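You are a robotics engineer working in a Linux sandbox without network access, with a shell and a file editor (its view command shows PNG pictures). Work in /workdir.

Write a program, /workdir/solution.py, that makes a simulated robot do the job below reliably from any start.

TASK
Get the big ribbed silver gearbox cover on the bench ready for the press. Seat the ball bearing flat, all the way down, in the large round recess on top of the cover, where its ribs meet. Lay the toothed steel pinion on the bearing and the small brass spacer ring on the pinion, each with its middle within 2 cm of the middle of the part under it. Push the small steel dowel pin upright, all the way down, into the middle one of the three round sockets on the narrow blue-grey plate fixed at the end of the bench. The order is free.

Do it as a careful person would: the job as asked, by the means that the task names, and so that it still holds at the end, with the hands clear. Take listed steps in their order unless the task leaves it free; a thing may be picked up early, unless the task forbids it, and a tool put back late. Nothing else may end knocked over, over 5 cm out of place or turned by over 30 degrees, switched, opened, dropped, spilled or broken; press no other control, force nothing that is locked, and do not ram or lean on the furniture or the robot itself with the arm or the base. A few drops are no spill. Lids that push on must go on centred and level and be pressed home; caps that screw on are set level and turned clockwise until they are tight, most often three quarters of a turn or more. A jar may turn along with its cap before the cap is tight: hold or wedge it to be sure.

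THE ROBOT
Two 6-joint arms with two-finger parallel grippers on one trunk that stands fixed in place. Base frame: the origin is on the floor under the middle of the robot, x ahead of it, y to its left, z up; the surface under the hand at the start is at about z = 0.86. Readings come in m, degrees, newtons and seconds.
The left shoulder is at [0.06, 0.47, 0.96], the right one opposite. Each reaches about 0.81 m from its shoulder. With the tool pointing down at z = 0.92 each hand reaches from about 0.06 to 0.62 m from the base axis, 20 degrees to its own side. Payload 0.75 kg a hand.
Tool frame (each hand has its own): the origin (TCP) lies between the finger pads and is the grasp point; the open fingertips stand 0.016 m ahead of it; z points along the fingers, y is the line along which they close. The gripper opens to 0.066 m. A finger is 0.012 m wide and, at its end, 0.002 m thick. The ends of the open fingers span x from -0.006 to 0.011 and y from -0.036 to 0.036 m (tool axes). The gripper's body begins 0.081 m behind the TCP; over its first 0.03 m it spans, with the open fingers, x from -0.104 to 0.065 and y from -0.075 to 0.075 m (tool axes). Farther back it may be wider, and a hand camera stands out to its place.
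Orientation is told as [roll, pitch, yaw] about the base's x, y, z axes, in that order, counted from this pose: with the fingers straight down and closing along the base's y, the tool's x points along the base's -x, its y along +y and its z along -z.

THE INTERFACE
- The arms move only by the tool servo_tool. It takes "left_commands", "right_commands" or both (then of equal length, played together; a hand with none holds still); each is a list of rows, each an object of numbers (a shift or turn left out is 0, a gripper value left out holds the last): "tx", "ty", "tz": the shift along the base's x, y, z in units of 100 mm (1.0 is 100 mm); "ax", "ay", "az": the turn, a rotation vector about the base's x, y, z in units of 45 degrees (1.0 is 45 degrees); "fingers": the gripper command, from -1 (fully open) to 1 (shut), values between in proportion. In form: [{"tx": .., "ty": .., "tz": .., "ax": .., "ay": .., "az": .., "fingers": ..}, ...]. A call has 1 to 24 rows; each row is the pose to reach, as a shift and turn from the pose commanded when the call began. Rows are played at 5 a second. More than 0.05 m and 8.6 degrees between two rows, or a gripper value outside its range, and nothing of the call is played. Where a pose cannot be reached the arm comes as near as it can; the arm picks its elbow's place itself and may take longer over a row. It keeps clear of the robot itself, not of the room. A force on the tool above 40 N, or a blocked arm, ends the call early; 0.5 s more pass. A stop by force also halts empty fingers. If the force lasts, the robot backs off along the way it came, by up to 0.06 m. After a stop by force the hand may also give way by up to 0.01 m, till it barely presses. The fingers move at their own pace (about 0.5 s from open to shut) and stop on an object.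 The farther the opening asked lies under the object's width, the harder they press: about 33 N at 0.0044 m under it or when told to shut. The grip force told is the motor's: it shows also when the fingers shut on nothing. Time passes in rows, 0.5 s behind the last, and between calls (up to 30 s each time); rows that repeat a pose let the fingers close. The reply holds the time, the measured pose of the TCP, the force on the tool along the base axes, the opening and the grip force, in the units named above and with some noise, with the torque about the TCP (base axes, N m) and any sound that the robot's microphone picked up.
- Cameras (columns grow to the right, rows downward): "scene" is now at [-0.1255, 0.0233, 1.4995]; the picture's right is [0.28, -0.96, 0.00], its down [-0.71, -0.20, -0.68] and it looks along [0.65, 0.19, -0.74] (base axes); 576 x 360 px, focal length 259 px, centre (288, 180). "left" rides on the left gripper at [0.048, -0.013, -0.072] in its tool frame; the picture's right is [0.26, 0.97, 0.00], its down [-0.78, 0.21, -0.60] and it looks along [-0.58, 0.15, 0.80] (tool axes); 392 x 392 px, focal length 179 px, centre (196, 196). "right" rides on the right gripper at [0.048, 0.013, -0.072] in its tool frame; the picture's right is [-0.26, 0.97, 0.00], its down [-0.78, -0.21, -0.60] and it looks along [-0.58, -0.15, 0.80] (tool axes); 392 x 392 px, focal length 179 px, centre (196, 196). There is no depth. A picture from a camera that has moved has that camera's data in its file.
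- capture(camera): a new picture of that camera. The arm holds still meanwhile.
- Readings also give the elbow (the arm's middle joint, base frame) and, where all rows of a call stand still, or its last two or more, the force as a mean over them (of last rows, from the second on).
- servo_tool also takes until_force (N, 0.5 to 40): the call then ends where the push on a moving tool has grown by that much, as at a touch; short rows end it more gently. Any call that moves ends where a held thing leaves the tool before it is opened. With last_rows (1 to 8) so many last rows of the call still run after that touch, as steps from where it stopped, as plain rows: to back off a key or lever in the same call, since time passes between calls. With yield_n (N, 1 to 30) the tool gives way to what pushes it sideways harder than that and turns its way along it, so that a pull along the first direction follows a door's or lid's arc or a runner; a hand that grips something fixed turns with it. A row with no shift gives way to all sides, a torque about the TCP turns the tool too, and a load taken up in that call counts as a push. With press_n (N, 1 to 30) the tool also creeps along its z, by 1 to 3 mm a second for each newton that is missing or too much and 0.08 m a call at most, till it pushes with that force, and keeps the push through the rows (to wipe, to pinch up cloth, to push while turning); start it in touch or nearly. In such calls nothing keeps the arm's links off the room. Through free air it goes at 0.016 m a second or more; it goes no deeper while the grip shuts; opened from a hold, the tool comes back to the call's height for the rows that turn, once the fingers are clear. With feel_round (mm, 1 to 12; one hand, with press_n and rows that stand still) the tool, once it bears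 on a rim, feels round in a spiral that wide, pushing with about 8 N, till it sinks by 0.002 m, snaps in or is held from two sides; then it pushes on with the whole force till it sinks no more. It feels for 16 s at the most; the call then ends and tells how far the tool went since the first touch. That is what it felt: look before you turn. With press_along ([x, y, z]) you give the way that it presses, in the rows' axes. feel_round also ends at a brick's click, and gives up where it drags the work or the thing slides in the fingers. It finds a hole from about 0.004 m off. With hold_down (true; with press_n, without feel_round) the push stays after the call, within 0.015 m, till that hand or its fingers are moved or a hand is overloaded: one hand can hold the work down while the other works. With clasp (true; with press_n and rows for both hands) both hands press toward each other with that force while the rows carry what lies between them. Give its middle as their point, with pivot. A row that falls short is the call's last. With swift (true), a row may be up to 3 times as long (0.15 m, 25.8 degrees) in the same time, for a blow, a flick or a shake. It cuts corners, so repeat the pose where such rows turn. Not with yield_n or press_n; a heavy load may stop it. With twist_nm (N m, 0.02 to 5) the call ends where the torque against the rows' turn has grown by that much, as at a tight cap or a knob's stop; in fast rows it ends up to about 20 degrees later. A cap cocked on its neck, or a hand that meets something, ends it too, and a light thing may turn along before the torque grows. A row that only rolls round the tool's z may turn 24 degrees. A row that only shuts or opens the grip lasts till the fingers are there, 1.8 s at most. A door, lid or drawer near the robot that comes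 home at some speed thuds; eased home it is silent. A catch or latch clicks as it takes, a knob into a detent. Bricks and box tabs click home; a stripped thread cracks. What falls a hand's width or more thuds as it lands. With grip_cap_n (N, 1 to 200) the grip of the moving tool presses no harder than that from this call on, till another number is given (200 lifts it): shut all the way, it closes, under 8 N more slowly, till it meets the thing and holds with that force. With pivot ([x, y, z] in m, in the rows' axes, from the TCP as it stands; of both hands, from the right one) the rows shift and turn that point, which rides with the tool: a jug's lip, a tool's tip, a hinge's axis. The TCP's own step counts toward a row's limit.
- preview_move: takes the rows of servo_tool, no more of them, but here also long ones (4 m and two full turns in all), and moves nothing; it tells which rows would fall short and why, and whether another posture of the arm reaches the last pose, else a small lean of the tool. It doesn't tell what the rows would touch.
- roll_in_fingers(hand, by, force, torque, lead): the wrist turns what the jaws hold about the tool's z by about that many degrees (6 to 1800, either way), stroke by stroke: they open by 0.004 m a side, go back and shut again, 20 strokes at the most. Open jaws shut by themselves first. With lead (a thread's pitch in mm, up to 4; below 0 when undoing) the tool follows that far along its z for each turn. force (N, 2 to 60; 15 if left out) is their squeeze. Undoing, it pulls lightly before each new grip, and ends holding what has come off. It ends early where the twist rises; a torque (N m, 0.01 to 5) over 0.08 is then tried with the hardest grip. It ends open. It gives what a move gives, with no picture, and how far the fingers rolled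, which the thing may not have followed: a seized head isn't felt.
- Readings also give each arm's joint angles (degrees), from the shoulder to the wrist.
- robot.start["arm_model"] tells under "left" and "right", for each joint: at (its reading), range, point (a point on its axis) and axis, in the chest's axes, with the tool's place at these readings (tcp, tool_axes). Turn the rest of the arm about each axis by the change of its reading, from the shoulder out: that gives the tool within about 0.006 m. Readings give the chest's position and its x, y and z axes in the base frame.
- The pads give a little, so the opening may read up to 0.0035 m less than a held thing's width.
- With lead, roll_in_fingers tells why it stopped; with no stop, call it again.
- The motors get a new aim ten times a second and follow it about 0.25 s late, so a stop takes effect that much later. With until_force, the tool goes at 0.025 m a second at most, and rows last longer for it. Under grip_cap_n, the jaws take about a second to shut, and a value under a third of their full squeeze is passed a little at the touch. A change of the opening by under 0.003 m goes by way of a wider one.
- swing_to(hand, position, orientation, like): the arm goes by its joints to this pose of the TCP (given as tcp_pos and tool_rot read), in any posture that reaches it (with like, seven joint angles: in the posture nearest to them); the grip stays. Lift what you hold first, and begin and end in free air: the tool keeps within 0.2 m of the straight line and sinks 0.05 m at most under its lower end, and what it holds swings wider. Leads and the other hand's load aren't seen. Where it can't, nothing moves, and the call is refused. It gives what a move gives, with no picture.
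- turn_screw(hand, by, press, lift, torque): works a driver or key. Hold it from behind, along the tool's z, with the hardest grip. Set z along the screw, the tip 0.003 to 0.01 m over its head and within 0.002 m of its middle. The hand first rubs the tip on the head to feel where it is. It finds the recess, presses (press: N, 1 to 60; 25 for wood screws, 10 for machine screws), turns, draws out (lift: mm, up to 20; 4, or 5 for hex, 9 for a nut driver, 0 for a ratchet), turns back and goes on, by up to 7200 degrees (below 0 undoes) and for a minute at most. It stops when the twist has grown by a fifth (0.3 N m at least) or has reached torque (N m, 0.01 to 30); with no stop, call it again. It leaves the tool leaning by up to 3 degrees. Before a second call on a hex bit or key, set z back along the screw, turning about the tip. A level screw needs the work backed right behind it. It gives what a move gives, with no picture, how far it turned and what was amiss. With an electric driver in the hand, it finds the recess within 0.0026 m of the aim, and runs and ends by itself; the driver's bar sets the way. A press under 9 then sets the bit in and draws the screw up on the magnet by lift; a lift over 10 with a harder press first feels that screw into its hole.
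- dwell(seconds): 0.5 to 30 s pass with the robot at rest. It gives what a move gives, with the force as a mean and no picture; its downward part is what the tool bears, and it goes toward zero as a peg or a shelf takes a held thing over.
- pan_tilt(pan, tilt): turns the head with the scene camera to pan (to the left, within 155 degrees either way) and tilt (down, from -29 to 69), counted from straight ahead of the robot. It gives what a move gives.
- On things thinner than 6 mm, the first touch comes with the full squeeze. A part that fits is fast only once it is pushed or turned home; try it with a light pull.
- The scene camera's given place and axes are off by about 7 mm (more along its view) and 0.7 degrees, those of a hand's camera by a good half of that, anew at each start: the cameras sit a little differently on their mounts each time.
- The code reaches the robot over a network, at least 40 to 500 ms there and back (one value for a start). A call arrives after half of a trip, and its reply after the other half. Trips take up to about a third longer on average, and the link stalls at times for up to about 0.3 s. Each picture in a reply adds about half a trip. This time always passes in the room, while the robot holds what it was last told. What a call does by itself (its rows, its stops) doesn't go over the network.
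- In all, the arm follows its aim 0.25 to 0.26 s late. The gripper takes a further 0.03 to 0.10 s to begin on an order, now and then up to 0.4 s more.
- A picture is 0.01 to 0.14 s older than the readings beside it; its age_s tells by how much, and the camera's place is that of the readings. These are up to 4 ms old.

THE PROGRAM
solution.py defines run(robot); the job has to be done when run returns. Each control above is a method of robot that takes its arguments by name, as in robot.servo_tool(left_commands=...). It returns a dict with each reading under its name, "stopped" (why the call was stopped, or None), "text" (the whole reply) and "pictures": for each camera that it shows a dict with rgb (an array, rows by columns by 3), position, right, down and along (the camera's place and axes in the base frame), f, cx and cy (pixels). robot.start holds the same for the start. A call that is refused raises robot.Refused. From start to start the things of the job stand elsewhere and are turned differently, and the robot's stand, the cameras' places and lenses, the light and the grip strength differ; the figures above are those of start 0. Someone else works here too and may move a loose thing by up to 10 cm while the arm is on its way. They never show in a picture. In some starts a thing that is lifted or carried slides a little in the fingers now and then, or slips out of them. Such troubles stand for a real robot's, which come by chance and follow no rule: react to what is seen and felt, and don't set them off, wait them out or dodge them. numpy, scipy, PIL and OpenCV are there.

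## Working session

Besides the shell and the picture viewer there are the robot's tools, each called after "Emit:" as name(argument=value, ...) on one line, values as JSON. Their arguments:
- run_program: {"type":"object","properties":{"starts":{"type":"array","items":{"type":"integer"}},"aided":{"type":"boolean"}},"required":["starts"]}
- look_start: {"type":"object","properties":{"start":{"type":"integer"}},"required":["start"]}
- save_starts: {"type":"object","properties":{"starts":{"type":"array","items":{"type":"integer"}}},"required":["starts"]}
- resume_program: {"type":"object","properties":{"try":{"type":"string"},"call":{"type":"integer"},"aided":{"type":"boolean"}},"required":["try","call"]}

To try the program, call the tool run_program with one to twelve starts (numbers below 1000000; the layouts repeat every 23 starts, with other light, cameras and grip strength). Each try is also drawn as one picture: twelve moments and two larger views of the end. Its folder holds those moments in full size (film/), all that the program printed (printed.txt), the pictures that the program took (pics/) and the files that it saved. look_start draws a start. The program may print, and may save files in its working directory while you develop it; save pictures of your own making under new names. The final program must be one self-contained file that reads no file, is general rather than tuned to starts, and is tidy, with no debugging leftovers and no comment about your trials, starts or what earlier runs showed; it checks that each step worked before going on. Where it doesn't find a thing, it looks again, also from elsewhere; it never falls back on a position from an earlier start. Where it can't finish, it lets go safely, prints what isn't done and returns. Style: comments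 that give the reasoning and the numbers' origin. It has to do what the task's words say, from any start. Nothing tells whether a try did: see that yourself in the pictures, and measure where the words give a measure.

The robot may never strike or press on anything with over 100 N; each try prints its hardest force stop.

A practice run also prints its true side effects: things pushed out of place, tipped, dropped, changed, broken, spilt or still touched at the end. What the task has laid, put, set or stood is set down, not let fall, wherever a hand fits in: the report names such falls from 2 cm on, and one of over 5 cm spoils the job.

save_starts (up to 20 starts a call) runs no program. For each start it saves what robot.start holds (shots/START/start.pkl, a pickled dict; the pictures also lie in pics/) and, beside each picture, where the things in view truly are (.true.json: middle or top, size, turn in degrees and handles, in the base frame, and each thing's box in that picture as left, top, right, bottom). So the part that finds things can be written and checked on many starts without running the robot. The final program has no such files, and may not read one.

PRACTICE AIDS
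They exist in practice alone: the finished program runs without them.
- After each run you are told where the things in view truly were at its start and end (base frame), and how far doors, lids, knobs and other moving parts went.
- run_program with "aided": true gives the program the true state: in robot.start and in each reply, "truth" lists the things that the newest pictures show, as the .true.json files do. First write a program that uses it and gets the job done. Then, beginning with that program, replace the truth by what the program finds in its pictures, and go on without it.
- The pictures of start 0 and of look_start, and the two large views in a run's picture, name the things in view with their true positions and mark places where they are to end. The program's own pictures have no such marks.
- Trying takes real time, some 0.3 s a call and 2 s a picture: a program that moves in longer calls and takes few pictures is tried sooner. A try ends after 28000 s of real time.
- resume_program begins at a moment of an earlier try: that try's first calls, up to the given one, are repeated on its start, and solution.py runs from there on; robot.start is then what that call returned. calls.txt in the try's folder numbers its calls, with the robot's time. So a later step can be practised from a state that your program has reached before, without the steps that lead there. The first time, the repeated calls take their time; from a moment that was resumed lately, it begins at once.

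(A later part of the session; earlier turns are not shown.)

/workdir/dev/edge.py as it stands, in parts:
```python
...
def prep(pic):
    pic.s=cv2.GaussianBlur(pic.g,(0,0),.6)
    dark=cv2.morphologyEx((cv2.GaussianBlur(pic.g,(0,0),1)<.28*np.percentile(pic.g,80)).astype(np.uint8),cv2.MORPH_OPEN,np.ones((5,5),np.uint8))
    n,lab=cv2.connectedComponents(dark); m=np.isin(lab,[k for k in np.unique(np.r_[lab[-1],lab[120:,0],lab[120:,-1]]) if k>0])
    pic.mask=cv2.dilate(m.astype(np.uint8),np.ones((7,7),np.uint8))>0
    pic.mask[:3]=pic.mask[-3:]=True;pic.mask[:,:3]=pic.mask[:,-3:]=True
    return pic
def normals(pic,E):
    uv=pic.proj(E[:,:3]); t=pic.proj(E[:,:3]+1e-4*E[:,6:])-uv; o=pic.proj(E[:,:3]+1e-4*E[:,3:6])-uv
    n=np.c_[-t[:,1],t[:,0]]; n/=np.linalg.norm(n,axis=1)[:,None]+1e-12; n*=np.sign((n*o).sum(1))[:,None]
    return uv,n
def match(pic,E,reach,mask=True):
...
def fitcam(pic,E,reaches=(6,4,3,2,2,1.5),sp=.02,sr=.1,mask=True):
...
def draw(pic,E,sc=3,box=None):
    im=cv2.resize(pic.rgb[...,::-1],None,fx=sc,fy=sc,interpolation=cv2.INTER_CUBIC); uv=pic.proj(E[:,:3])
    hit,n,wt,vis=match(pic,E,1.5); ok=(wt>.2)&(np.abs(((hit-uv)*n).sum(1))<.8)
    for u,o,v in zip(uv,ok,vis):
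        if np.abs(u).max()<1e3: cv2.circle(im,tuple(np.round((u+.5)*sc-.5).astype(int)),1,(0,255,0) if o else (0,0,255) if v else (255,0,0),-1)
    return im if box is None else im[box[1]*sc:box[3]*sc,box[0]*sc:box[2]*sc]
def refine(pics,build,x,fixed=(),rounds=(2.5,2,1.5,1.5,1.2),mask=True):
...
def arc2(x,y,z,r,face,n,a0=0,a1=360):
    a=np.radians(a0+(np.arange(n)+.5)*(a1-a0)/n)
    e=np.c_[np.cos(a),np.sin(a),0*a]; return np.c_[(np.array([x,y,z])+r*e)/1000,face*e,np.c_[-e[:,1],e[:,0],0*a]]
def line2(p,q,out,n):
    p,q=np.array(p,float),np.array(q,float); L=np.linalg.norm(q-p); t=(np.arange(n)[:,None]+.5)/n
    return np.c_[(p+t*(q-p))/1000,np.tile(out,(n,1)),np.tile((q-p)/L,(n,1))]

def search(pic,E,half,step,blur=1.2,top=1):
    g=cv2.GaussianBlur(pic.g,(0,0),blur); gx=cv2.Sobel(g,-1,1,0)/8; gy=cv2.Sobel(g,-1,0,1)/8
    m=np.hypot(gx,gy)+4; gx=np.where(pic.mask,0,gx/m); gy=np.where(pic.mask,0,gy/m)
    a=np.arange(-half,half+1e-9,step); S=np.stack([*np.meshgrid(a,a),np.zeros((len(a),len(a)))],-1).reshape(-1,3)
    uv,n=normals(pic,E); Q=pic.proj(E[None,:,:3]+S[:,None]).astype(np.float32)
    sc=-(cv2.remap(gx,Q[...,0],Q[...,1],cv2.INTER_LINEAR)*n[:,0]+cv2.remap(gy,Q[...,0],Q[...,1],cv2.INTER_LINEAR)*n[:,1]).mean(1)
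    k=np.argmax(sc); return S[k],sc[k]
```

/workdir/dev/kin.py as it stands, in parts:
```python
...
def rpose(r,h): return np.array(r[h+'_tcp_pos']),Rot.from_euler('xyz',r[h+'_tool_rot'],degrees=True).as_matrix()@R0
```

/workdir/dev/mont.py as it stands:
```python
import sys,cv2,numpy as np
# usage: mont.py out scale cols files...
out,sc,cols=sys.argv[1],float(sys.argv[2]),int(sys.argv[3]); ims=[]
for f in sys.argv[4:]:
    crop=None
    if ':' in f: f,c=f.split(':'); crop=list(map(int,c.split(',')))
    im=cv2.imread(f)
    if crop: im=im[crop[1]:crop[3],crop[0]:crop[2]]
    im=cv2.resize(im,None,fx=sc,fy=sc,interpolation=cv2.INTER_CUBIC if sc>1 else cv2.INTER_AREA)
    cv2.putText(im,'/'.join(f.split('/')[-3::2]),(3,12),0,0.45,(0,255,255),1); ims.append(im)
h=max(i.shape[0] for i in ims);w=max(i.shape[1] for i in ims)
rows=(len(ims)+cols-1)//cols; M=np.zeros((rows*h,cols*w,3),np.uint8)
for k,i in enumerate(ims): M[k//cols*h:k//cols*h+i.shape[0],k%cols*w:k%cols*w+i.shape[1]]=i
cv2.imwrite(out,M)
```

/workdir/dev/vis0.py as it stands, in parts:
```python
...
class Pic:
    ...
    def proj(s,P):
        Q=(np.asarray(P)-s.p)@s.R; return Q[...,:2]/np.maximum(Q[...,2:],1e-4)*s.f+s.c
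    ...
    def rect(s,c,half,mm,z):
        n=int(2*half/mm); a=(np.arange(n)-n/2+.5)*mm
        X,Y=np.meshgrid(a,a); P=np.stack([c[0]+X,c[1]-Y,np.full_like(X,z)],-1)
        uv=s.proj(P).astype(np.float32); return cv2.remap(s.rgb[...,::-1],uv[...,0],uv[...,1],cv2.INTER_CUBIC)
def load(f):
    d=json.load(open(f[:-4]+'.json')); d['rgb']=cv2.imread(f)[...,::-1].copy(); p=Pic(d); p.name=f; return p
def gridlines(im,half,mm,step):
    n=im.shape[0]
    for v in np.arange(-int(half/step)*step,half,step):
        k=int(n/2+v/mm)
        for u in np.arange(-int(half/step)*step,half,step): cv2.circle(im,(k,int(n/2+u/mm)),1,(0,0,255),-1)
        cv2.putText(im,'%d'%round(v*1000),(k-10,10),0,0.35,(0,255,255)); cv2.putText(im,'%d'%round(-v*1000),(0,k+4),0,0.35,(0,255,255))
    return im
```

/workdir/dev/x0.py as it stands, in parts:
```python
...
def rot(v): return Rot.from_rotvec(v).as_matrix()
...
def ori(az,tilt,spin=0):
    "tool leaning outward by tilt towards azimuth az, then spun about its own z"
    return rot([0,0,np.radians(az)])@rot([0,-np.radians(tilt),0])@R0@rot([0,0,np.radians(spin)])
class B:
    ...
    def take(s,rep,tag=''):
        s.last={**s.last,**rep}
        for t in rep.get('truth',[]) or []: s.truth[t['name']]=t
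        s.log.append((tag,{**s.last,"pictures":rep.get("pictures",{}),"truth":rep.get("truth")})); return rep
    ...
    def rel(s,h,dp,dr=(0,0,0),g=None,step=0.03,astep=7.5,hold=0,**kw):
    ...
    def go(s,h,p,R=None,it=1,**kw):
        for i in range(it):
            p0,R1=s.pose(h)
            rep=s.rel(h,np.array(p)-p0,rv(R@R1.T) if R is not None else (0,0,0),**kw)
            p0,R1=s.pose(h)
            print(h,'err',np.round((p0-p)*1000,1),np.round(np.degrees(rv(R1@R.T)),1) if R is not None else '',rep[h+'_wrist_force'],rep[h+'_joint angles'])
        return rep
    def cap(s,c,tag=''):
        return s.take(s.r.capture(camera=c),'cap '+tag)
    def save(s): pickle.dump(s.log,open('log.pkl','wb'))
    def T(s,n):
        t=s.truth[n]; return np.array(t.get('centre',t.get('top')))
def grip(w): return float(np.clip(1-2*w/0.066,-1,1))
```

View /workdir/v/a.png

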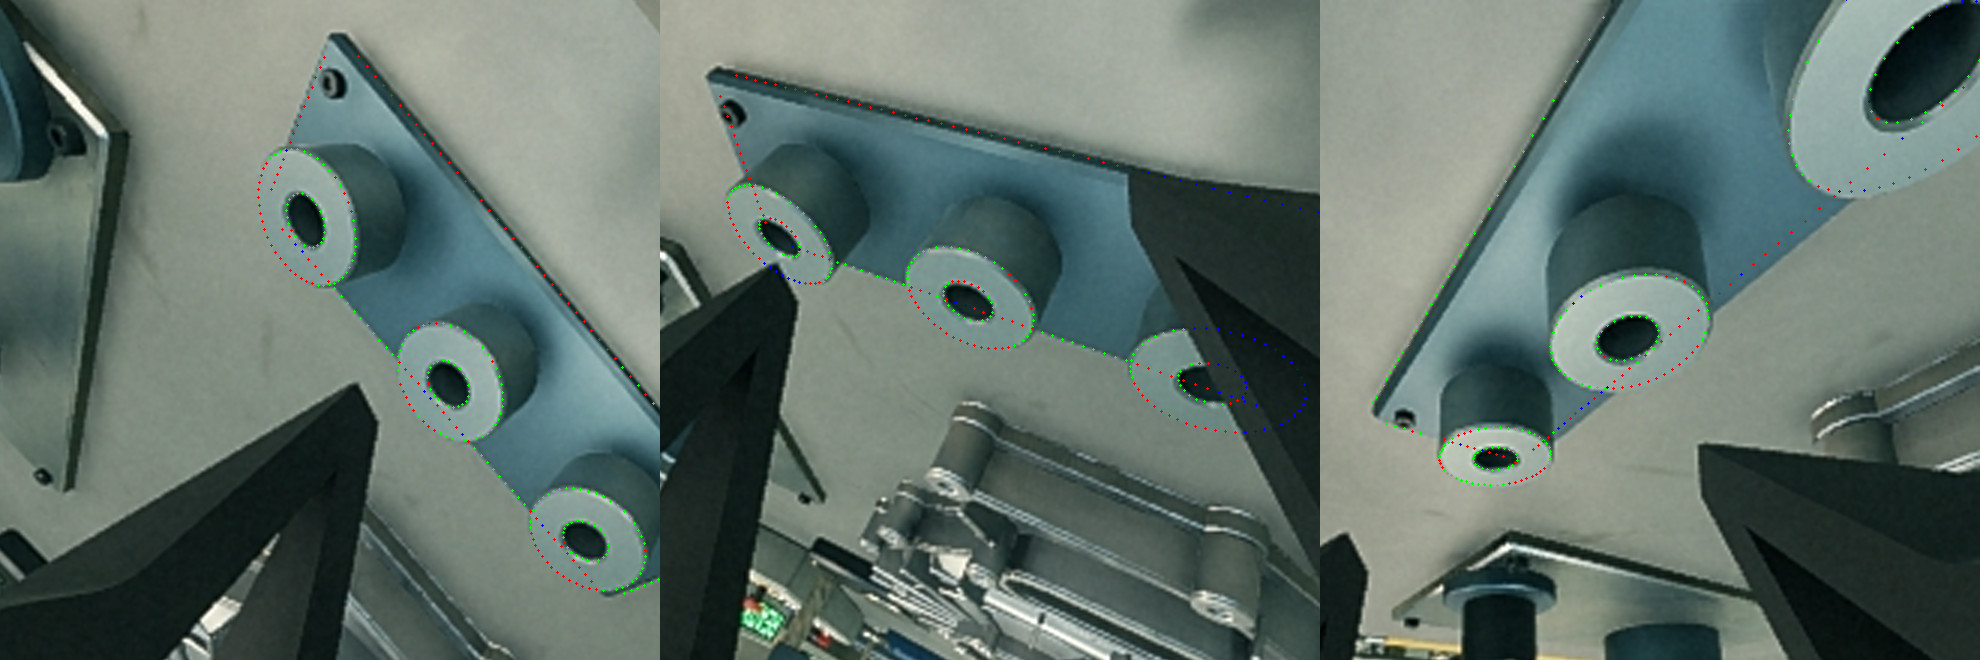

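```bash
cd /workdir
cat dev/x0.py > solution.py; cat >> solution.py <<'E'
def run(robot):
    b=B(robot)
    br=b.T('ball bearing');pi=b.T('steel pinion');pin=b.T('dowel pin');sp=b.T('twelve millimetre brass spacer')
    b.go('right',[0.3,-0.42,1.1],ori(0,0))
    b.go('left',[0.3,0.6,1.1],ori(0,0))
    b.take(robot.pan_tilt(pan=8,tilt=48)); b.cap('scene','scene')
    for h,p,R in(('left',[0.42,0.72,0.93],ori(0,-15)),('right',[0.36,-0.12,0.94],ori(20,-15))):
        b.go(h,np.array(p)+[0,0,.1],R);b.go(h,p,R)
        for w in(.066,.05,.035,.02):
            b.rel(h,[0,0,0],g=grip(w),hold=4); b.cap(h,'fingers'); print(b.last[h+'_grip_width'])
        b.rel(h,[0,0,.1],g=-1)
    for az,tl,d in((0,0,.05),(0,25,.04),(30,40,.03)):
        b.go('right',pin+[0,0,d],ori(az,tl),hold=3); b.cap('right','pin')
    b.go('right',[0.3,-0.3,1.1],ori(0,0));b.go('right',[0.3,-0.42,1.1],ori(0,0))
    for n,c in(('pinion',pi),('bearing',br),('spacer',sp)):
        az=np.degrees(np.arctan2(c[1]-.47,c[0]-.06))
        b.go('left',c+[0,0,.13],ori(az,10))
        for tl,d in((10,.09),(20,.045),(5,.045)):
            b.go('left',c+[0,0,d],ori(az,tl+(15 if n=='spacer' else 0)),hold=3); b.cap('left',n)
        b.go('left',c+[0,0,.13],ori(az,20))
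    b.save()
E
```

```text
(no output)
```

Emit:
run_program(starts=[1,3], aided=true)

```text
start 1: the program ran to its end; ended at 88 s after 58 calls; force stops 0; side effects: none; picture: runs/006_start1/film.png
truly, at the start (base frame, m): ball bearing middle [0.322, 0.22, 0.868], turned 26.0 degrees; cover bearing seat top [0.57, 0.22, 0.911], turned -44.0 degrees; steel pinion middle [0.338, 0.368, 0.871], turned 29.0 degrees; twelve millimetre brass spacer middle [0.299, 0.039, 0.866], turned -108.0 degrees; dowel pin middle [0.445, -0.06, 0.866], turned -90.0 degrees; middle dowel socket top [0.63, -0.15, 0.868], turned -90.0 degrees; gearbox cover middle [0.575, 0.171, 0.895], turned -90.0 degrees; upper bench drawer middle [0.439, 0.147, 0.713], slid to 0.0 (shut 0.0, open 0.38); sponge middle [0.45, 0.55, 0.876]
truly, at the end (base frame, m): ball bearing middle [0.322, 0.22, 0.868], turned 26.0 degrees; steel pinion middle [0.338, 0.368, 0.871], turned 29.0 degrees; twelve millimetre brass spacer middle [0.299, 0.039, 0.866], turned -108.0 degrees; dowel pin middle [0.445, -0.06, 0.866], turned -90.0 degrees; middle dowel socket top [0.63, -0.15, 0.868], turned -90.0 degrees; gearbox cover middle [0.575, 0.171, 0.895], turned -90.0 degrees; upper bench drawer middle [0.439, 0.147, 0.713], slid to 0.0 (shut 0.0, open 0.38)
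truly, parts that move: upper bench drawer slides from 0 (shut) to 380 (open) mm: 0 at the start, 0 to 0 on the way, 0 at the end; gauge plunger slides from 0 (shut) to 35 (open) mm: -0 at the start, -0 to -0 on the way, -0 at the end; lower bench drawer slides from 0 (shut) to 380 (open) mm: 0 at the start, 0 to 0 on the way, 0 at the end
4] [-0.4 -0.5  0. ] [-16.4, -10.7, -7.7] [-31.4, 25.7, 0.0, 61.0, -7.5, 105.8, -32.8]
left err [-0.7  1.4  5.1] [-0.2 -0.1 -0.3] [2.7, 0.3, 4.7] [-31.5, 27.2, 0.0, 76.5, -7.7, 89.1, -31.0]
0.066
0.05
0.035
0.02
right err [-1.4 -1.7 -1. ] [ 0.2 -0.7  0. ] [-14.7, -17.3, -10.0] [46.6, 31.1, 0.0, 50.0, 6.8, 111.7, 28.4]
right err [-2.4  1.   3.4] [0.3 0.1 0. ] [1.3, 1.7, 4.6] [46.7, 31.8, 0.0, 67.2, 6.9, 94.3, 26.3]
0.066
0.05
0.035
0.02
right err [ 1.5 -1.2  0.5] [-0.3  0.3  0.3] [-20.2, -22.0, -4.4] [46.6, 48.4, 0.0, 41.3, 0.0, 90.7, 46.3]
right err [ -0.9  -1.7 -21.6] [-1.7  1.4  0.1] [14.5, 18.6, -3.0] [53.7, 37.3, 0.0, 71.2, -22.9, 60.4, 62.7]
right err [-1.2  2.2  1.7] [1.  1.  0.4] [10.8, 15.5, -5.2] [51.4, 25.6, 0.0, 95.0, -30.6, 24.5, 45.6]
right err [ 5.7  5.5 12.7] [-0.4 -1.  -0.3] [0.8, 2.8, -7.1] [36.1, -10.6, 0.0, 91.6, -0.9, 98.4, 36.2]
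right err [-0.4 -1.6  7. ] [ 0.8 -0.2 -0.4] [12.3, 1.7, 8.3] [10.8, -21.2, 0.0, 102.5, 0.8, 98.4, 11.2]
left err [-0.8  1.1  4.9] [1.2 0.6 0.3] [12.5, -3.5, 3.8] [20.7, -16.8, 0.0, 118.6, -1.1, 69.3, 1.0]
left err [-2.2 -0.4  8. ] [-0.6 -1.6 -0.3] [-0.7, -2.0, 7.2] [20.3, -16.7, 0.0, 126.1, 0.1, 58.9, -0.2]
left err [ 1.2  0.1 -1.1] [-0.  -0.1 -0.1] [-0.8, -1.6, 7.4] [20.1, -15.6, 0.0, 138.4, 0.1, 37.1, -0.2]
left err [-2.3  1.4 -3.8] [-0.1  0.   0.3] [-10.5, 4.3, -1.9] [20.0, -7.7, 0.0, 128.6, 0.1, 54.2, 0.1]
left err [ 0.  -1.3 -9.9] [ 0.9  1.8 -0.2] [1.9, -0.9, -6.7] [20.6, -21.4, 0.0, 126.9, -0.4, 56.6, 0.4]
left err [2.1 2.6 8.4] [-1.  -1.4  0.7] [-8.5, 7.7, -4.8] [43.2, -5.9, 0.0, 107.9, -0.2, 66.4, 0.2]
left err [ 1.4 -2.1  5.1] [-0.2  0.2 -0.6] [-0.3, -0.2, 6.6] [43.5, -2.2, 0.0, 112.2, 0.4, 60.0, -0.9]
left err [-0.5  0.3 -8.4] [0.6 0.5 0.1] [6.9, -5.4, 1.5] [43.8, -2.2, 0.0, 126.4, -0.3, 36.7, 0.3]
left err [-1.9  1.   3.5] [-0.7 -0.6  0. ] [-8.1, 8.8, -1.7] [43.7, 3.0, 0.0, 115.1, 0.1, 56.0, 0.0]
left err [ 1.4 -2.7 -9.1] [1.4 1.4 0.1] [6.0, -5.3, -3.7] [43.9, -8.2, 0.0, 114.9, -0.1, 55.3, 0.3]
left err [2.2 3.  7.1] [-1.4 -1.1  0. ] [-8.4, 15.6, -5.6] [60.7, 18.5, 0.0, 76.6, -0.3, 73.1, -0.3]
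left err [ -0.2  -2.4 -13.1] [ 1.8  1.1 -0.1] [9.4, -15.2, -0.8] [61.1, 15.3, 0.0, 95.6, 0.2, 46.3, -0.1]
left err [-2.6 -0.1 -1.3] [-0.   0.1 -0.4] [6.4, -14.8, -3.7] [61.1, 13.2, 0.0, 110.2, 0.7, 21.6, -0.9]
left err [-1.2  2.4 14.9] [-1.9 -1.1 -0.1] [-7.5, 11.5, -1.5] [61.0, 16.0, 0.0, 97.8, -0.1, 44.0, -0.1]
left err [  1.8  -1.5 -15.9] [1.7 0.9 0.2] [-0.6, 0.8, -7.6] [60.9, 15.9, 0.0, 86.0, 0.0, 59.9, 0.1]

start 3: the program ran to its end; ended at 80 s after 58 calls; force stops 0; side effects: none; picture: runs/006_start3/film.png
truly, at the start (base frame, m): ball bearing middle [0.327, 0.259, 0.868], turned 85.0 degrees; cover bearing seat top [0.57, 0.27, 0.911], turned -44.0 degrees; steel pinion middle [0.349, 0.402, 0.871], turned -180.0 degrees; twelve millimetre brass spacer middle [0.359, 0.133, 0.866], turned 136.0 degrees; dowel pin middle [0.445, -0.01, 0.866], turned -90.0 degrees; middle dowel socket top [0.63, -0.1, 0.868], turned -90.0 degrees; gearbox cover middle [0.575, 0.221, 0.895], turned -90.0 degrees; upper bench drawer middle [0.439, 0.197, 0.713], slid to 0.0 (shut 0.0, open 0.38)
truly, at the end (base frame, m): ball bearing middle [0.327, 0.259, 0.868], turned 85.0 degrees; steel pinion middle [0.349, 0.402, 0.871], turned -180.0 degrees; twelve millimetre brass spacer middle [0.359, 0.133, 0.866], turned 136.0 degrees; dowel pin middle [0.445, -0.01, 0.866], turned -90.0 degrees; middle dowel socket top [0.63, -0.1, 0.868], turned -90.0 degrees; gearbox cover middle [0.575, 0.221, 0.895], turned -90.0 degrees; upper bench drawer middle [0.439, 0.197, 0.713], slid to 0.0 (shut 0.0, open 0.38); lower bench drawer middle [0.439, 0.197, 0.556], slid to 0.0 (shut 0.0, open 0.38)
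truly, parts that move: upper bench drawer slides from 0 (shut) to 380 (open) mm: 0 at the start, 0 to 0 on the way, 0 at the end; gauge plunger slides from 0 (shut) to 35 (open) mm: -0 at the start, -0 to -0 on the way, -0 at the end; lower bench drawer slides from 0 (shut) to 380 (open) mm: 0 at the start, 0 to 0 on the way, 0 at the end
5 -0.3 -0.1] [-16.6, -11.4, -8.0] [-31.2, 25.6, 0.0, 61.4, -7.5, 105.8, -32.6]
left err [0.7 2.4 5.2] [ 0.4 -0.4 -0. ] [3.3, 0.9, 5.5] [-31.4, 27.2, 0.0, 76.4, -7.9, 88.7, -30.4]
0.0659
0.0499
0.035
0.02
right err [-2.  -3.6 -0.3] [ 0.3 -0.6  0.4] [-14.8, -16.1, -9.4] [46.5, 30.6, 0.0, 50.7, 6.8, 111.4, 27.9]
right err [-0.1  2.2  5.7] [ 0.4 -0.1 -0.2] [0.9, 1.1, 4.7] [46.6, 32.2, 0.0, 66.2, 7.0, 94.8, 26.5]
0.0659
0.0499
0.035
0.02
right err [-20.5 -27.6  26. ] [-0.9  4.   4.7] [-9.5, -12.1, -1.2] [49.0, 58.7, 0.0, 16.6, 2.4, 108.2, 44.9]
right err [ -2.2  -1.  -22.6] [-2.   1.   0.2] [16.3, 25.4, -2.0] [57.0, 46.8, 0.0, 54.0, -22.6, 68.7, 62.7]
right err [-1.2  0.6  2. ] [0.9 1.5 0.2] [12.0, 17.5, -3.4] [54.9, 32.2, 0.0, 83.3, -28.7, 30.7, 45.6]
right err [ 5.3  5.  17.6] [-0.1 -1.2 -0.2] [0.2, 1.3, -7.7] [36.0, -10.7, 0.0, 90.9, -0.8, 99.0, 36.0]
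right err [ 0.5 -0.4  7.4] [ 0.6 -0.1  0.1] [11.1, 2.3, 8.3] [11.2, -20.9, 0.0, 102.2, 0.6, 98.6, 11.1]
left err [0.4 0.3 8.1] [ 0.9 -0.3  0.6] [12.2, -2.4, 4.4] [13.9, -17.2, 0.0, 118.4, -1.3, 68.7, 1.5]
left err [-2.5 -0.6  6.6] [-0.3 -1.6 -0.3] [0.9, -2.4, 7.3] [13.5, -16.4, 0.0, 126.2, -0.1, 58.7, -0.1]
left err [ 0.4 -0.4  0.1] [-0.1  0.3  0.1] [1.4, -2.5, 7.4] [13.2, -15.6, 0.0, 138.0, 0.2, 37.9, -0.2]
left err [-2.6  0.8 -3.3] [0.  0.1 0. ] [-11.4, 2.6, -3.1] [13.2, -7.5, 0.0, 128.4, 0.0, 54.3, -0.1]
left err [ 0.2  0.4 -8.2] [0.3 1.5 0. ] [1.0, 0.9, -9.9] [13.2, -21.7, 0.0, 126.9, 0.0, 56.3, 0.0]
left err [1.6 2.8 6.9] [-0.8 -1.4  0.3] [-8.5, 7.0, -5.0] [37.9, -10.0, 0.0, 112.5, -0.3, 65.9, -0.1]
left err [ 0.7 -2.5  4.7] [-0.3 -0.  -0.3] [1.4, -0.4, 6.4] [38.4, -6.3, 0.0, 116.9, 0.2, 59.2, -0.4]
left err [-0.1 -0.7 -4.3] [0.3 0.7 0.1] [6.0, -4.4, 3.3] [38.3, -6.3, 0.0, 130.3, 0.3, 36.9, -0.2]
left err [-2.6  1.6  0.4] [-0.4 -0.3  0. ] [-8.9, 7.1, -2.2] [38.3, -0.4, 0.0, 120.0, 0.1, 55.0, 0.0]
left err [  0.8  -0.2 -10.8] [ 1.3  1.5 -0. ] [0.9, 0.5, -6.3] [38.3, -12.6, 0.0, 119.7, -0.1, 54.9, -0.1]
left err [1.4 1.  8.5] [-1.1 -1.2  0.3] [-9.9, 11.1, -6.1] [48.3, 10.6, 0.0, 87.8, -0.2, 70.0, 0.1]
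left err [  0.7  -2.  -10.3] [ 1.2  0.9 -0.3] [11.1, -12.0, 0.5] [48.5, 7.5, 0.0, 106.2, -0.1, 42.8, -0.2]
left err [-1.  -0.2  1.5] [ 0.  -0.2 -0.4] [10.3, -10.7, -2.3] [48.5, 6.3, 0.0, 119.5, 0.1, 19.1, -0.4]
left err [-2.1  1.7  9. ] [-1.3 -0.8  0.2] [-9.4, 10.5, -1.5] [48.4, 9.7, 0.0, 108.1, 0.2, 40.7, 0.1]
left err [  1.4  -1.2 -15.2] [1.2 1.1 0.1] [-0.4, -0.3, -8.8] [48.4, 7.8, 0.0, 97.4, 0.0, 56.5, 0.0]
```

```bash
cd /workdir/runs/006_start1/pics; ls *.png | tr '\n' ' '; python3 /workdir/dev/mont.py /workdir/v/a.png 0.8 6 $(ls *left.png *right.png | grep -v ^000)
```

```text
000_left.png 000_right.png 000_scene.png 005_scene.png 010_left.png 012_left.png 015_left.png 017_left.png 023_right.png 026_right.png 028_right.png 031_right.png 034_right.png 037_right.png 040_right.png 047_left.png 049_left.png 051_left.png 057_left.png 059_left.png 061_left.png 067_left.png 069_left.png 071_left.png 
```

View /workdir/v/a.png

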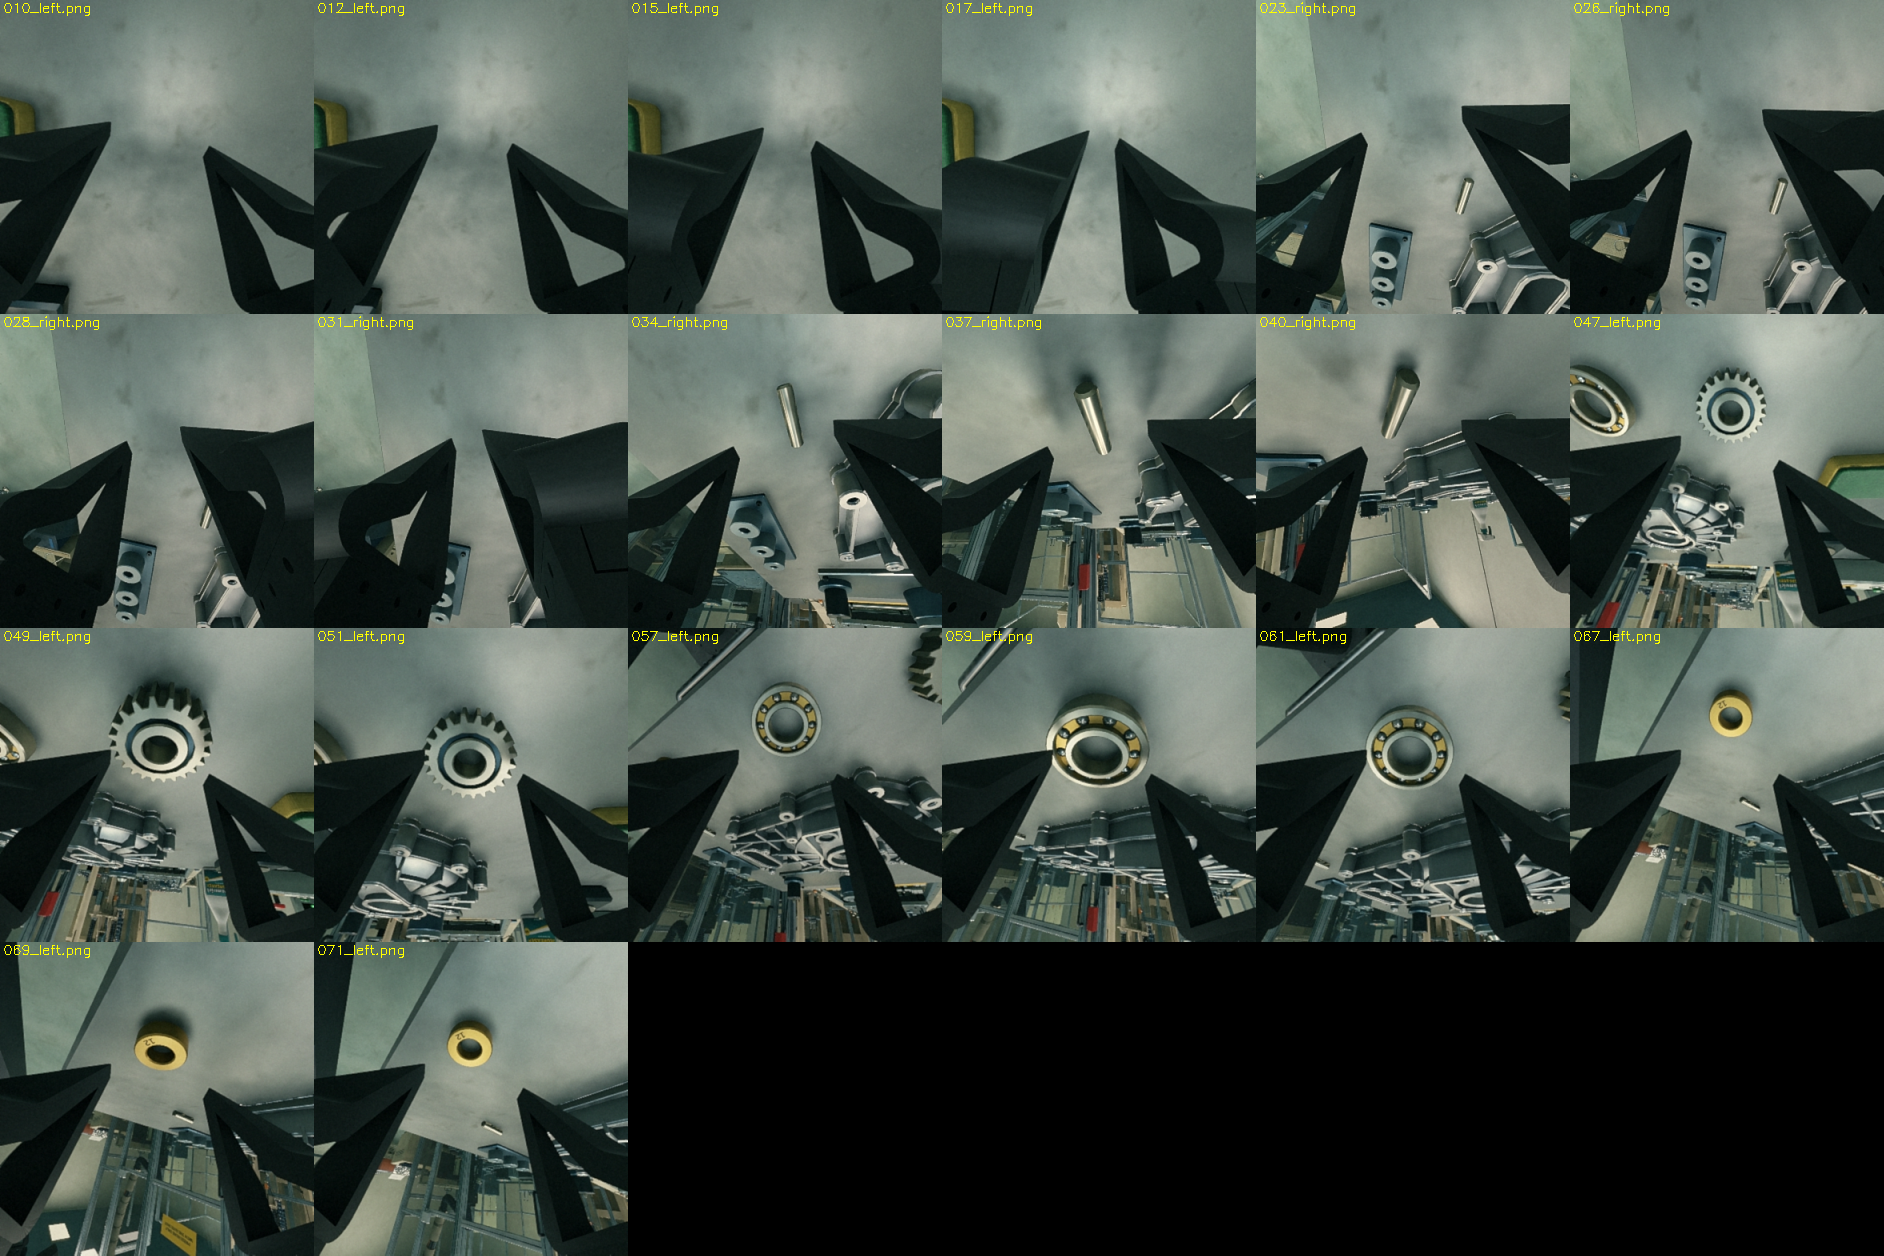

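```bash
cd /workdir; cat > dev/fing.py <<'E'
import sys; sys.path.insert(0,'dev')
from edge import *; import copy
np.set_printoptions(precision=1,suppress=True,linewidth=200)
def toolpic(e,h):
    p=Pic(e['pictures'][h]); t,R=rpose(e,h); p.p=R.T@(p.p-t); p.R=R.T@p.R; p.w=e[h+'_grip_width']; p.h=h; return prep(p)
if __name__=='__main__':
  for s in (1,3):
    L=[e for t,e in pickle.load(open(f'runs/006_start{s}/log.pkl','rb')) if t=='cap fingers']
    P=[toolpic(e,'left') for e in L[:4]]; print(P[0].p*1000)
    for p in P[:3]:
        m=cv2.resize(p.s,None,fx=4,fy=4,interpolation=cv2.INTER_CUBIC)<70
        for c in cv2.findContours(m.astype(np.uint8),cv2.RETR_EXTERNAL,cv2.CHAIN_APPROX_NONE)[0]:
            if len(c)<800: continue
            v=(cv2.approxPolyDP(c,3,True)[:,0]+.5)/4-.5; v=v[(v[:,0]>70)&(v[:,0]<340)&(v[:,1]<380)]
            sg=np.sign(v[:,0].mean()-196); d=np.c_[(v-p.c)/p.f,np.ones(len(v))]@p.R.T
            print(p.w,sg,[tuple(np.round(a,1).tolist()) for a in v])
E
python3 dev/fing.py
```

```text
[ 48.2 -13.4 -71.8]
0.066 1.0 [(261.1, 182.4), (253.1, 196.6), (288.1, 361.1), (294.4, 376.6), (326.9, 303.4), (290.1, 236.4), (291.4, 235.6), (286.9, 196.1)]
0.066 -1.0 [(72.9, 379.4), (86.9, 353.4), (76.6, 349.9), (136.6, 170.6), (138.1, 152.9), (136.6, 151.9), (130.9, 152.1), (86.6, 158.9)]
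0.05 1.0 [(247.6, 179.4), (240.6, 192.4), (240.9, 197.4), (267.1, 354.4), (270.1, 367.1), (275.1, 378.1), (249.4, 179.4)]
0.05 -1.0 [(85.6, 359.1), (81.4, 354.9), (75.4, 353.6), (74.6, 351.6), (100.1, 291.4), (151.9, 174.9), (154.1, 156.6), (149.1, 156.1), (86.4, 168.9)]
0.035 1.0 [(234.6, 176.4), (228.1, 189.9), (229.1, 202.6), (248.1, 353.9), (250.4, 365.9), (236.6, 176.4)]
0.035 -1.0 [(91.9, 371.9), (100.6, 352.9), (166.9, 174.6), (168.9, 160.4), (167.6, 159.4)]
[ 47.7 -12.  -71.8]
0.0659 -1.0 [(72.9, 139.6), (75.1, 142.1), (81.1, 142.4), (85.1, 144.9), (251.9, 175.6), (250.4, 176.1), (244.6, 188.4), (269.1, 323.4), (272.1, 331.1), (277.1, 337.9), (282.1, 340.6), (285.9, 340.6), (287.9, 341.9), (296.9, 369.4), (296.1, 371.9), (135.1, 361.1), (133.6, 360.1), (135.4, 346.1), (133.1, 341.4), (129.9, 339.6), (113.9, 339.4), (94.4, 337.1), (72.9, 336.9), (70.9, 301.6), (140.9, 163.6), (141.9, 148.4), (139.4, 147.4), (126.1, 147.9), (124.6, 145.4), (118.9, 142.4), (112.9, 141.1), (109.6, 141.6), (106.1, 140.1), (95.9, 132.1), (85.6, 131.6), (78.9, 128.6), (72.1, 127.4)]
0.0499 -1.0 [(239.9, 172.6), (238.4, 173.1), (233.1, 184.1), (233.1, 188.1), (252.1, 321.4), (255.1, 330.6), (258.1, 335.4), (262.6, 338.6), (267.1, 338.9), (268.4, 340.1), (275.9, 368.4), (275.1, 370.1), (135.4, 361.1), (133.9, 360.1), (135.4, 348.6), (133.9, 344.9), (129.4, 341.4), (72.4, 337.6), (73.1, 332.1), (77.4, 322.1), (82.9, 320.9), (86.6, 316.9), (97.9, 295.6), (122.9, 237.1), (154.4, 167.6), (155.9, 152.1), (151.9, 151.1), (133.9, 152.9), (129.9, 148.1), (126.9, 146.6), (125.9, 144.1), (121.6, 143.6), (119.6, 141.6), (116.4, 141.4), (114.1, 142.6), (109.6, 139.9), (102.1, 137.9), (95.1, 133.1), (87.6, 132.1), (85.9, 130.4), (83.1, 131.1), (75.9, 128.4), (74.1, 128.9)]
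0.035 -1.0 [(86.9, 147.1), (96.9, 159.1), (95.9, 162.9), (98.9, 166.1), (97.4, 168.9), (90.9, 170.9), (88.9, 152.4), (77.9, 146.1), (325.4, 230.1), (319.4, 227.9), (228.6, 170.1), (226.4, 171.4), (221.9, 183.9), (235.4, 316.9), (237.1, 325.6), (240.4, 333.1), (243.4, 336.1), (248.1, 336.9), (249.9, 338.6), (255.1, 368.4), (249.1, 369.1), (135.1, 361.1), (133.6, 359.9), (135.1, 349.4), (132.9, 345.1), (126.6, 343.1), (98.4, 340.4), (101.9, 325.6), (107.9, 320.6), (114.6, 306.9), (166.1, 171.1), (168.6, 155.4), (165.6, 154.6), (132.4, 160.9), (131.6, 153.9), (129.6, 152.9), (130.1, 151.4), (126.6, 151.4), (126.9, 148.4), (122.6, 144.6), (121.1, 144.9), (117.9, 142.6), (113.1, 144.4), (106.4, 143.1), (100.9, 139.1), (96.1, 138.1), (90.9, 134.9), (88.1, 134.9), (86.6, 133.1), (81.1, 133.1), (78.6, 130.6), (76.1, 131.9), (75.4, 129.9), (70.4, 127.6)]
```

```bash
cd /workdir; cat > dev/fing2.py <<'E'
import sys; sys.path.insert(0,'dev')
from fing import *
from scipy.optimize import least_squares
S={}
for s in (1,3):
    L=[e for t,e in pickle.load(open(f'runs/006_start{s}/log.pkl','rb')) if t=='cap fingers']
    S[s,'l']=[toolpic(e,'left') for e in L[:4]]; S[s,'r']=[toolpic(e,'right') for e in L[4:]]
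    print([np.round(p.p*1000,1).tolist() for p in S[s,'l']])
for s in range(32):
    e=pickle.load(open(f'shots/{s}/start.pkl','rb'))
    for h in('left','right'): S[s+100,h[0]]=[toolpic(e,h)]
pp=np.array([S[s+100,'l'][0].p for s in range(32)])*1000; print(pp.mean(0),pp.std(0))
P=S[1,'l']
def tri(sg,a,b):
    f=lambda x:np.r_[P[0].proj(x+[0,sg*.033,0])-a,P[2].proj(x+[0,sg*.0175,0])-b]
    return least_squares(f,np.zeros(3),x_scale=.01).x*1000
for a in((1,(261.1,182.4),(234.6,176.4)),(1,(253.1,196.6),(228.1,189.9)),(-1,(138.1,152.9),(168.9,160.4)),(-1,(136.6,170.6),(166.9,174.6)),(1,(288.1,361.1),(248.1,353.9))): print(tri(*a))
pickle.dump(S,open('/tmp/S.pkl','wb'))
E
python3 dev/fing2.py
```

```text
[[48.2, -13.4, -71.8], [47.9, -13.5, -71.7], [47.8, -13.5, -71.8], [48.2, -13.7, -71.9]]
[[47.7, -12.0, -71.8], [47.7, -12.0, -71.6], [47.8, -12.0, -71.7], [47.6, -12.0, -71.7]]
[ 48.2 -13.  -71.8] [0.7 0.7 0.1]
[ 6.1  1.5 10.9]
[-3.3  1.3 10.6]
[ 5.7  1.1 12.1]
[-2.6  1.5 10.3]
[-24.5   6.4 -55.6]
```

```bash
cd /workdir; cat > dev/fing3.py <<'E'
import sys; sys.path.insert(0,'dev')
from fing import *; import edge
from scipy.optimize import least_squares
S=pickle.load(open('/tmp/S.pkl','rb')); P=S[1,'l']
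def ld(p,A,B,u):
    a,b=p.proj(np.array([A,B])); d=(b-a)/np.linalg.norm(b-a); return d[0]*(u[1]-a[1])-d[1]*(u[0]-a[0])
f=lambda x:[ld(P[0],[.006,sg*.0345,.0115],[x[0],sg*(.033+x[1]),-.01],u) for sg,u in((-1,(86.6,158.9)),(1,(286.9,196.1)))]
r=least_squares(f,[.01,.008],x_scale=.01).x*1000; print(r)
x=dict(tz1=16.,tz2=16.,ty=0.,bx1=-4.5,bx2=-22.,by1=0.,by2=3.,fx1=6.3,fx2=r[0],fy1=1.,fy2=r[1]-1.5)
def build(x,w):
    L=[]
    for s in(1,-1):
        y=w*500
        L+=[line2((-2,s*(y+x['ty']),x['tz1']),(5,s*(y+x['ty']),x['tz2']),(0,0,-1),12),line2((x['bx1'],s*(y+x['by1']),12),(x['bx2'],s*(y+x['by2']),-40),(1,0,0),30),line2((x['fx1'],s*(y+x['fy1']),14),(x['fx2'],s*(y+x['fy2']),-5.5),(-1,0,0),20)]
    return np.vstack(L)
def lin(p,E,reach):
    hit,n,wt,vis=match(p,E,reach,False); Q=(E[:,:3]-p.p)@p.R; z=Q[:,2]; r=((hit-p.proj(E[:,:3]))*n).sum(1)
    G=(np.c_[n,-(n*Q[:,:2]).sum(1)/z]*(p.f/z)[:,None])@p.R.T; return r,G,wt
nom={k:(v[0].p.copy(),v[0].R.copy()) for k,v in S.items()}; off={k:np.zeros(6) for k in S}
def setcam(k):
    for p in S[k]: p.R=rot(off[k][3:])@nom[k][1]; p.p=nom[k][0]+off[k][:3]
# coarse start: best shift by silhouette contrast
for k,v in S.items():
    p=v[0]; E=build(x,p.w); setcam(k); uv,n=normals(p,E); dark=cv2.GaussianBlur(np.clip(p.g/(.4*np.percentile(p.g,80)),0,1).astype(np.float32),(0,0),1.5)
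    a=np.arange(-.014,.0141,.001); D=np.stack(np.meshgrid(a,a,a),-1).reshape(-1,3); Q=p.proj(E[None,::2,:3]-D[:,None]); nn=n[::2]*2.5
    g=lambda Q:cv2.remap(dark,*Q.astype(np.float32).transpose(2,0,1),cv2.INTER_LINEAR); sc=(g(Q-nn)-g(Q+nn)).mean(1); off[k][:3]=D[sc.argmax()]; setcam(k)
keys=list(x); Wc=np.diag([1/.004**2]*3+[1/.006**2]*3)
for reach in(8,8,6,5,4,3,3,2,2,2,2):
    A=np.eye(len(keys))/25.; g=np.zeros(len(keys)); keep={}
    for k,v in S.items():
        H=Wc.copy(); b=-Wc@off[k]; C=np.zeros((len(keys),6))
        for p in v[:3]:
            E=build(x,p.w); r,G,wt=lin(p,E,reach); w=wt/(1+(r/(reach/3))**2)**2/.3
            J=-np.c_[G,np.cross(E[:,:3]-p.p,G)]; M=np.array([(G*(build({**x,q:x[q]+.01},p.w)-E)[:,:3]/.01).sum(1) for q in keys]).T
            H+=J.T@(J*w[:,None]); b+=J.T@(w*r); C+=M.T@(J*w[:,None]); A+=M.T@(M*w[:,None]); g+=M.T@(w*r)
        Hi=np.linalg.inv(H); A-=C@Hi@C.T; g-=C@Hi@b; keep[k]=(Hi,b,C)
    d=np.linalg.solve(A,g)
    for q,v in zip(keys,d): x[q]+=v
    for k,(Hi,b,C) in keep.items(): off[k]+=Hi@(b-C.T@d); setcam(k)
print({k:round(float(v),2) for k,v in x.items()}); O=np.array(list(off.values())); print(O.mean(0)[:3]*1000,O.std(0)[:3]*1000,np.abs(O).max(0)[:3]*1000,np.degrees(O.std(0)[3:])*10)
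for k in[(1,'l'),(101,'l'),(1,'r'),(101,'r'),(3,'l'),(103,'l'),(100,'l'),(100,'r')]: print(k,off[k][:3]*1000,np.degrees(off[k][3:]))
q=[]
for k,v in S.items():
    for p in v: r,G,wt=lin(p,build(x,p.w),2); q.append(((np.abs(r)<.7)&(wt>.2)).mean())
print(np.sort(q)[:12]*100,np.median(q))
cv2.imwrite('v/a.png',np.hstack([draw(p,build(x,p.w),2,(40,110,340,330)) for p in(S[1,'l'][0],S[3,'r'][2],S[105,'l'][0])]))
E
python3 dev/fing3.py
```

```text
[13.  5.]
{'tz1': 14.76, 'tz2': 15.33, 'ty': 0.01, 'bx1': -1.98, 'bx2': -20.72, 'by1': 0.3, 'by2': 5.47, 'fx1': 8.86, 'fx2': 13.02, 'fy1': 3.11, 'fy2': 11.08}
[-0.  -0.3  0. ] [3.6 1.9 3.9] [8.7 4.7 9.1] [1.9 2.3 2.7]
(1, 'l') [ 1.7 -1.3  3.3] [ 0.2  0.6 -0.1]
(101, 'l') [ 1.9 -1.1  3.6] [ 0.2  0.4 -0.2]
(1, 'r') [-7.5 -0.8  0.3] [0.3 0.6 0.5]
(101, 'r') [-6.8 -0.8  0.9] [0.2 0.2 0.4]
(3, 'l') [ 5.9 -2.1 -9.1] [ 0.1  0.2 -0.2]
(103, 'l') [ 6.2 -2.3 -8.9] [ 0.  -0.  -0.2]
(100, 'l') [-1.5  4.7  2. ] [ 0.1 -0.  -0.5]
(100, 'r') [ 3.8 -1.5 -0.4] [-0.1 -0.1  0.3]
[85.5 87.9 87.9 89.5 89.5 89.5 90.3 90.3 90.3 90.3 91.1 91.1] 0.9435483870967742
```

View /workdir/v/a.png

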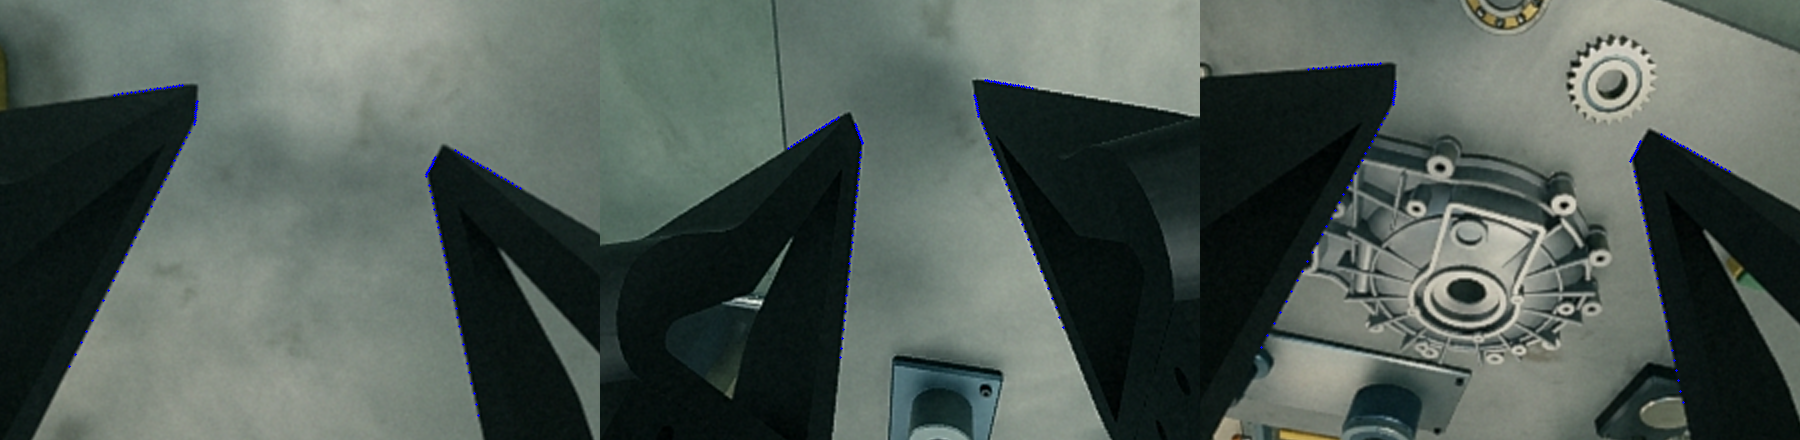

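```bash
cd /workdir
cat > dev/ba5.py <<'E'
import sys; sys.path.insert(0,'dev')
from edge import *
np.set_printoptions(precision=1,suppress=True,linewidth=200)
logs={s:pickle.load(open(f'runs/{r}_start{s}/log.pkl','rb')) for r,s in(('004',0),('006',1),('006',3))}
N=dict(bearing='ball bearing',pinion='steel pinion',spacer='twelve millimetre brass spacer')
X=dict(bearing=dict(r0=35.3,r1=30.3,r2=22.5,r3=18.2,z=17.),pinion=dict(r1=23.6,r2=18.5,r3=12.6,z=22.,z1=21.),spacer=dict(r0=18.6,r1=10.,z=12.))
B=dict(bearing=lambda x,_:np.vstack([arc2(0,0,x['z'],x['r%d'%i],f,60) for i,f in enumerate((1,-1,1,-1))]),
 pinion=lambda x,_:np.vstack([arc2(0,0,x['z1'],x['r1'],-1,60),arc2(0,0,x['z'],x['r2'],1,60),arc2(0,0,x['z'],x['r3'],-1,40)]),
 spacer=lambda x,_:np.vstack([arc2(0,0,x['z'],x['r0'],1,50),arc2(0,0,x['z'],x['r1'],-1,30)]))
out=[];keep={}
for n in N:
    pics=[]
    for s,L in logs.items():
        c=np.array([t['centre'] for t in json.load(open(f'shots/{s}/pics/000_scene.true.json'))['things'] if t['name']==N[n]][0]); c[2]=.86
        for t,e in L:
            if t=='cap '+n:
                p=prep(Pic(list(e['pictures'].values())[0])); p.p-=c; E=B[n](X[n],0); best=None; p0=p.p.copy()
                for dz in np.arange(-.024,.025,.003):
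                    p.p=p0+[0,0,dz]; sh,v=search(p,E[::2],.03,.001)
                    if best is None or v>best[0]: best=(v,p.p-sh)
                p.p=best[1]; q=fitcam(p,E,(4,3,2,2,1.5),sr=.05); pics.append(p)
    x,sd=refine(pics,B[n],X[n],fixed=('z','r0')+(('r3',) if n=='pinion' else ()),rounds=(2,2,1.5,1.5,1.2)); print(n,{k:round(float(v),2) for k,v in x.items()},['%.2f %.2f'%fitcam(p,B[n](x,0),(1.5,))[::2] for p in pics])
    out.append(gridlines(pics[2].rect([0,0],.045,.00015,x['z']/1000),.045,.00015,.005)); keep[n]=(x,pics)
cv2.imwrite('v/a.png',np.hstack(out))
E
python3 dev/ba5.py
```

```text
bearing {'r0': 35.3, 'r1': 31.19, 'r2': 22.36, 'r3': 18.4, 'z': 17.0} ['0.84 0.32', '0.97 0.26', '0.91 0.27', '0.93 0.27', '0.92 0.35', '0.86 0.30', '0.81 0.30']
pinion {'r1': 23.36, 'r2': 18.92, 'r3': 12.6, 'z': 22.0, 'z1': 21.45} ['0.91 0.34', '0.99 0.25', '0.99 0.24', '0.99 0.23', '0.99 0.29', '1.00 0.25', '0.99 0.24']
spacer {'r0': 18.6, 'r1': 10.94, 'z': 12.0} ['0.97 0.29', '1.00 0.15', '0.99 0.18', '1.00 0.15', '1.00 0.19', '1.00 0.17', '1.00 0.16']
```

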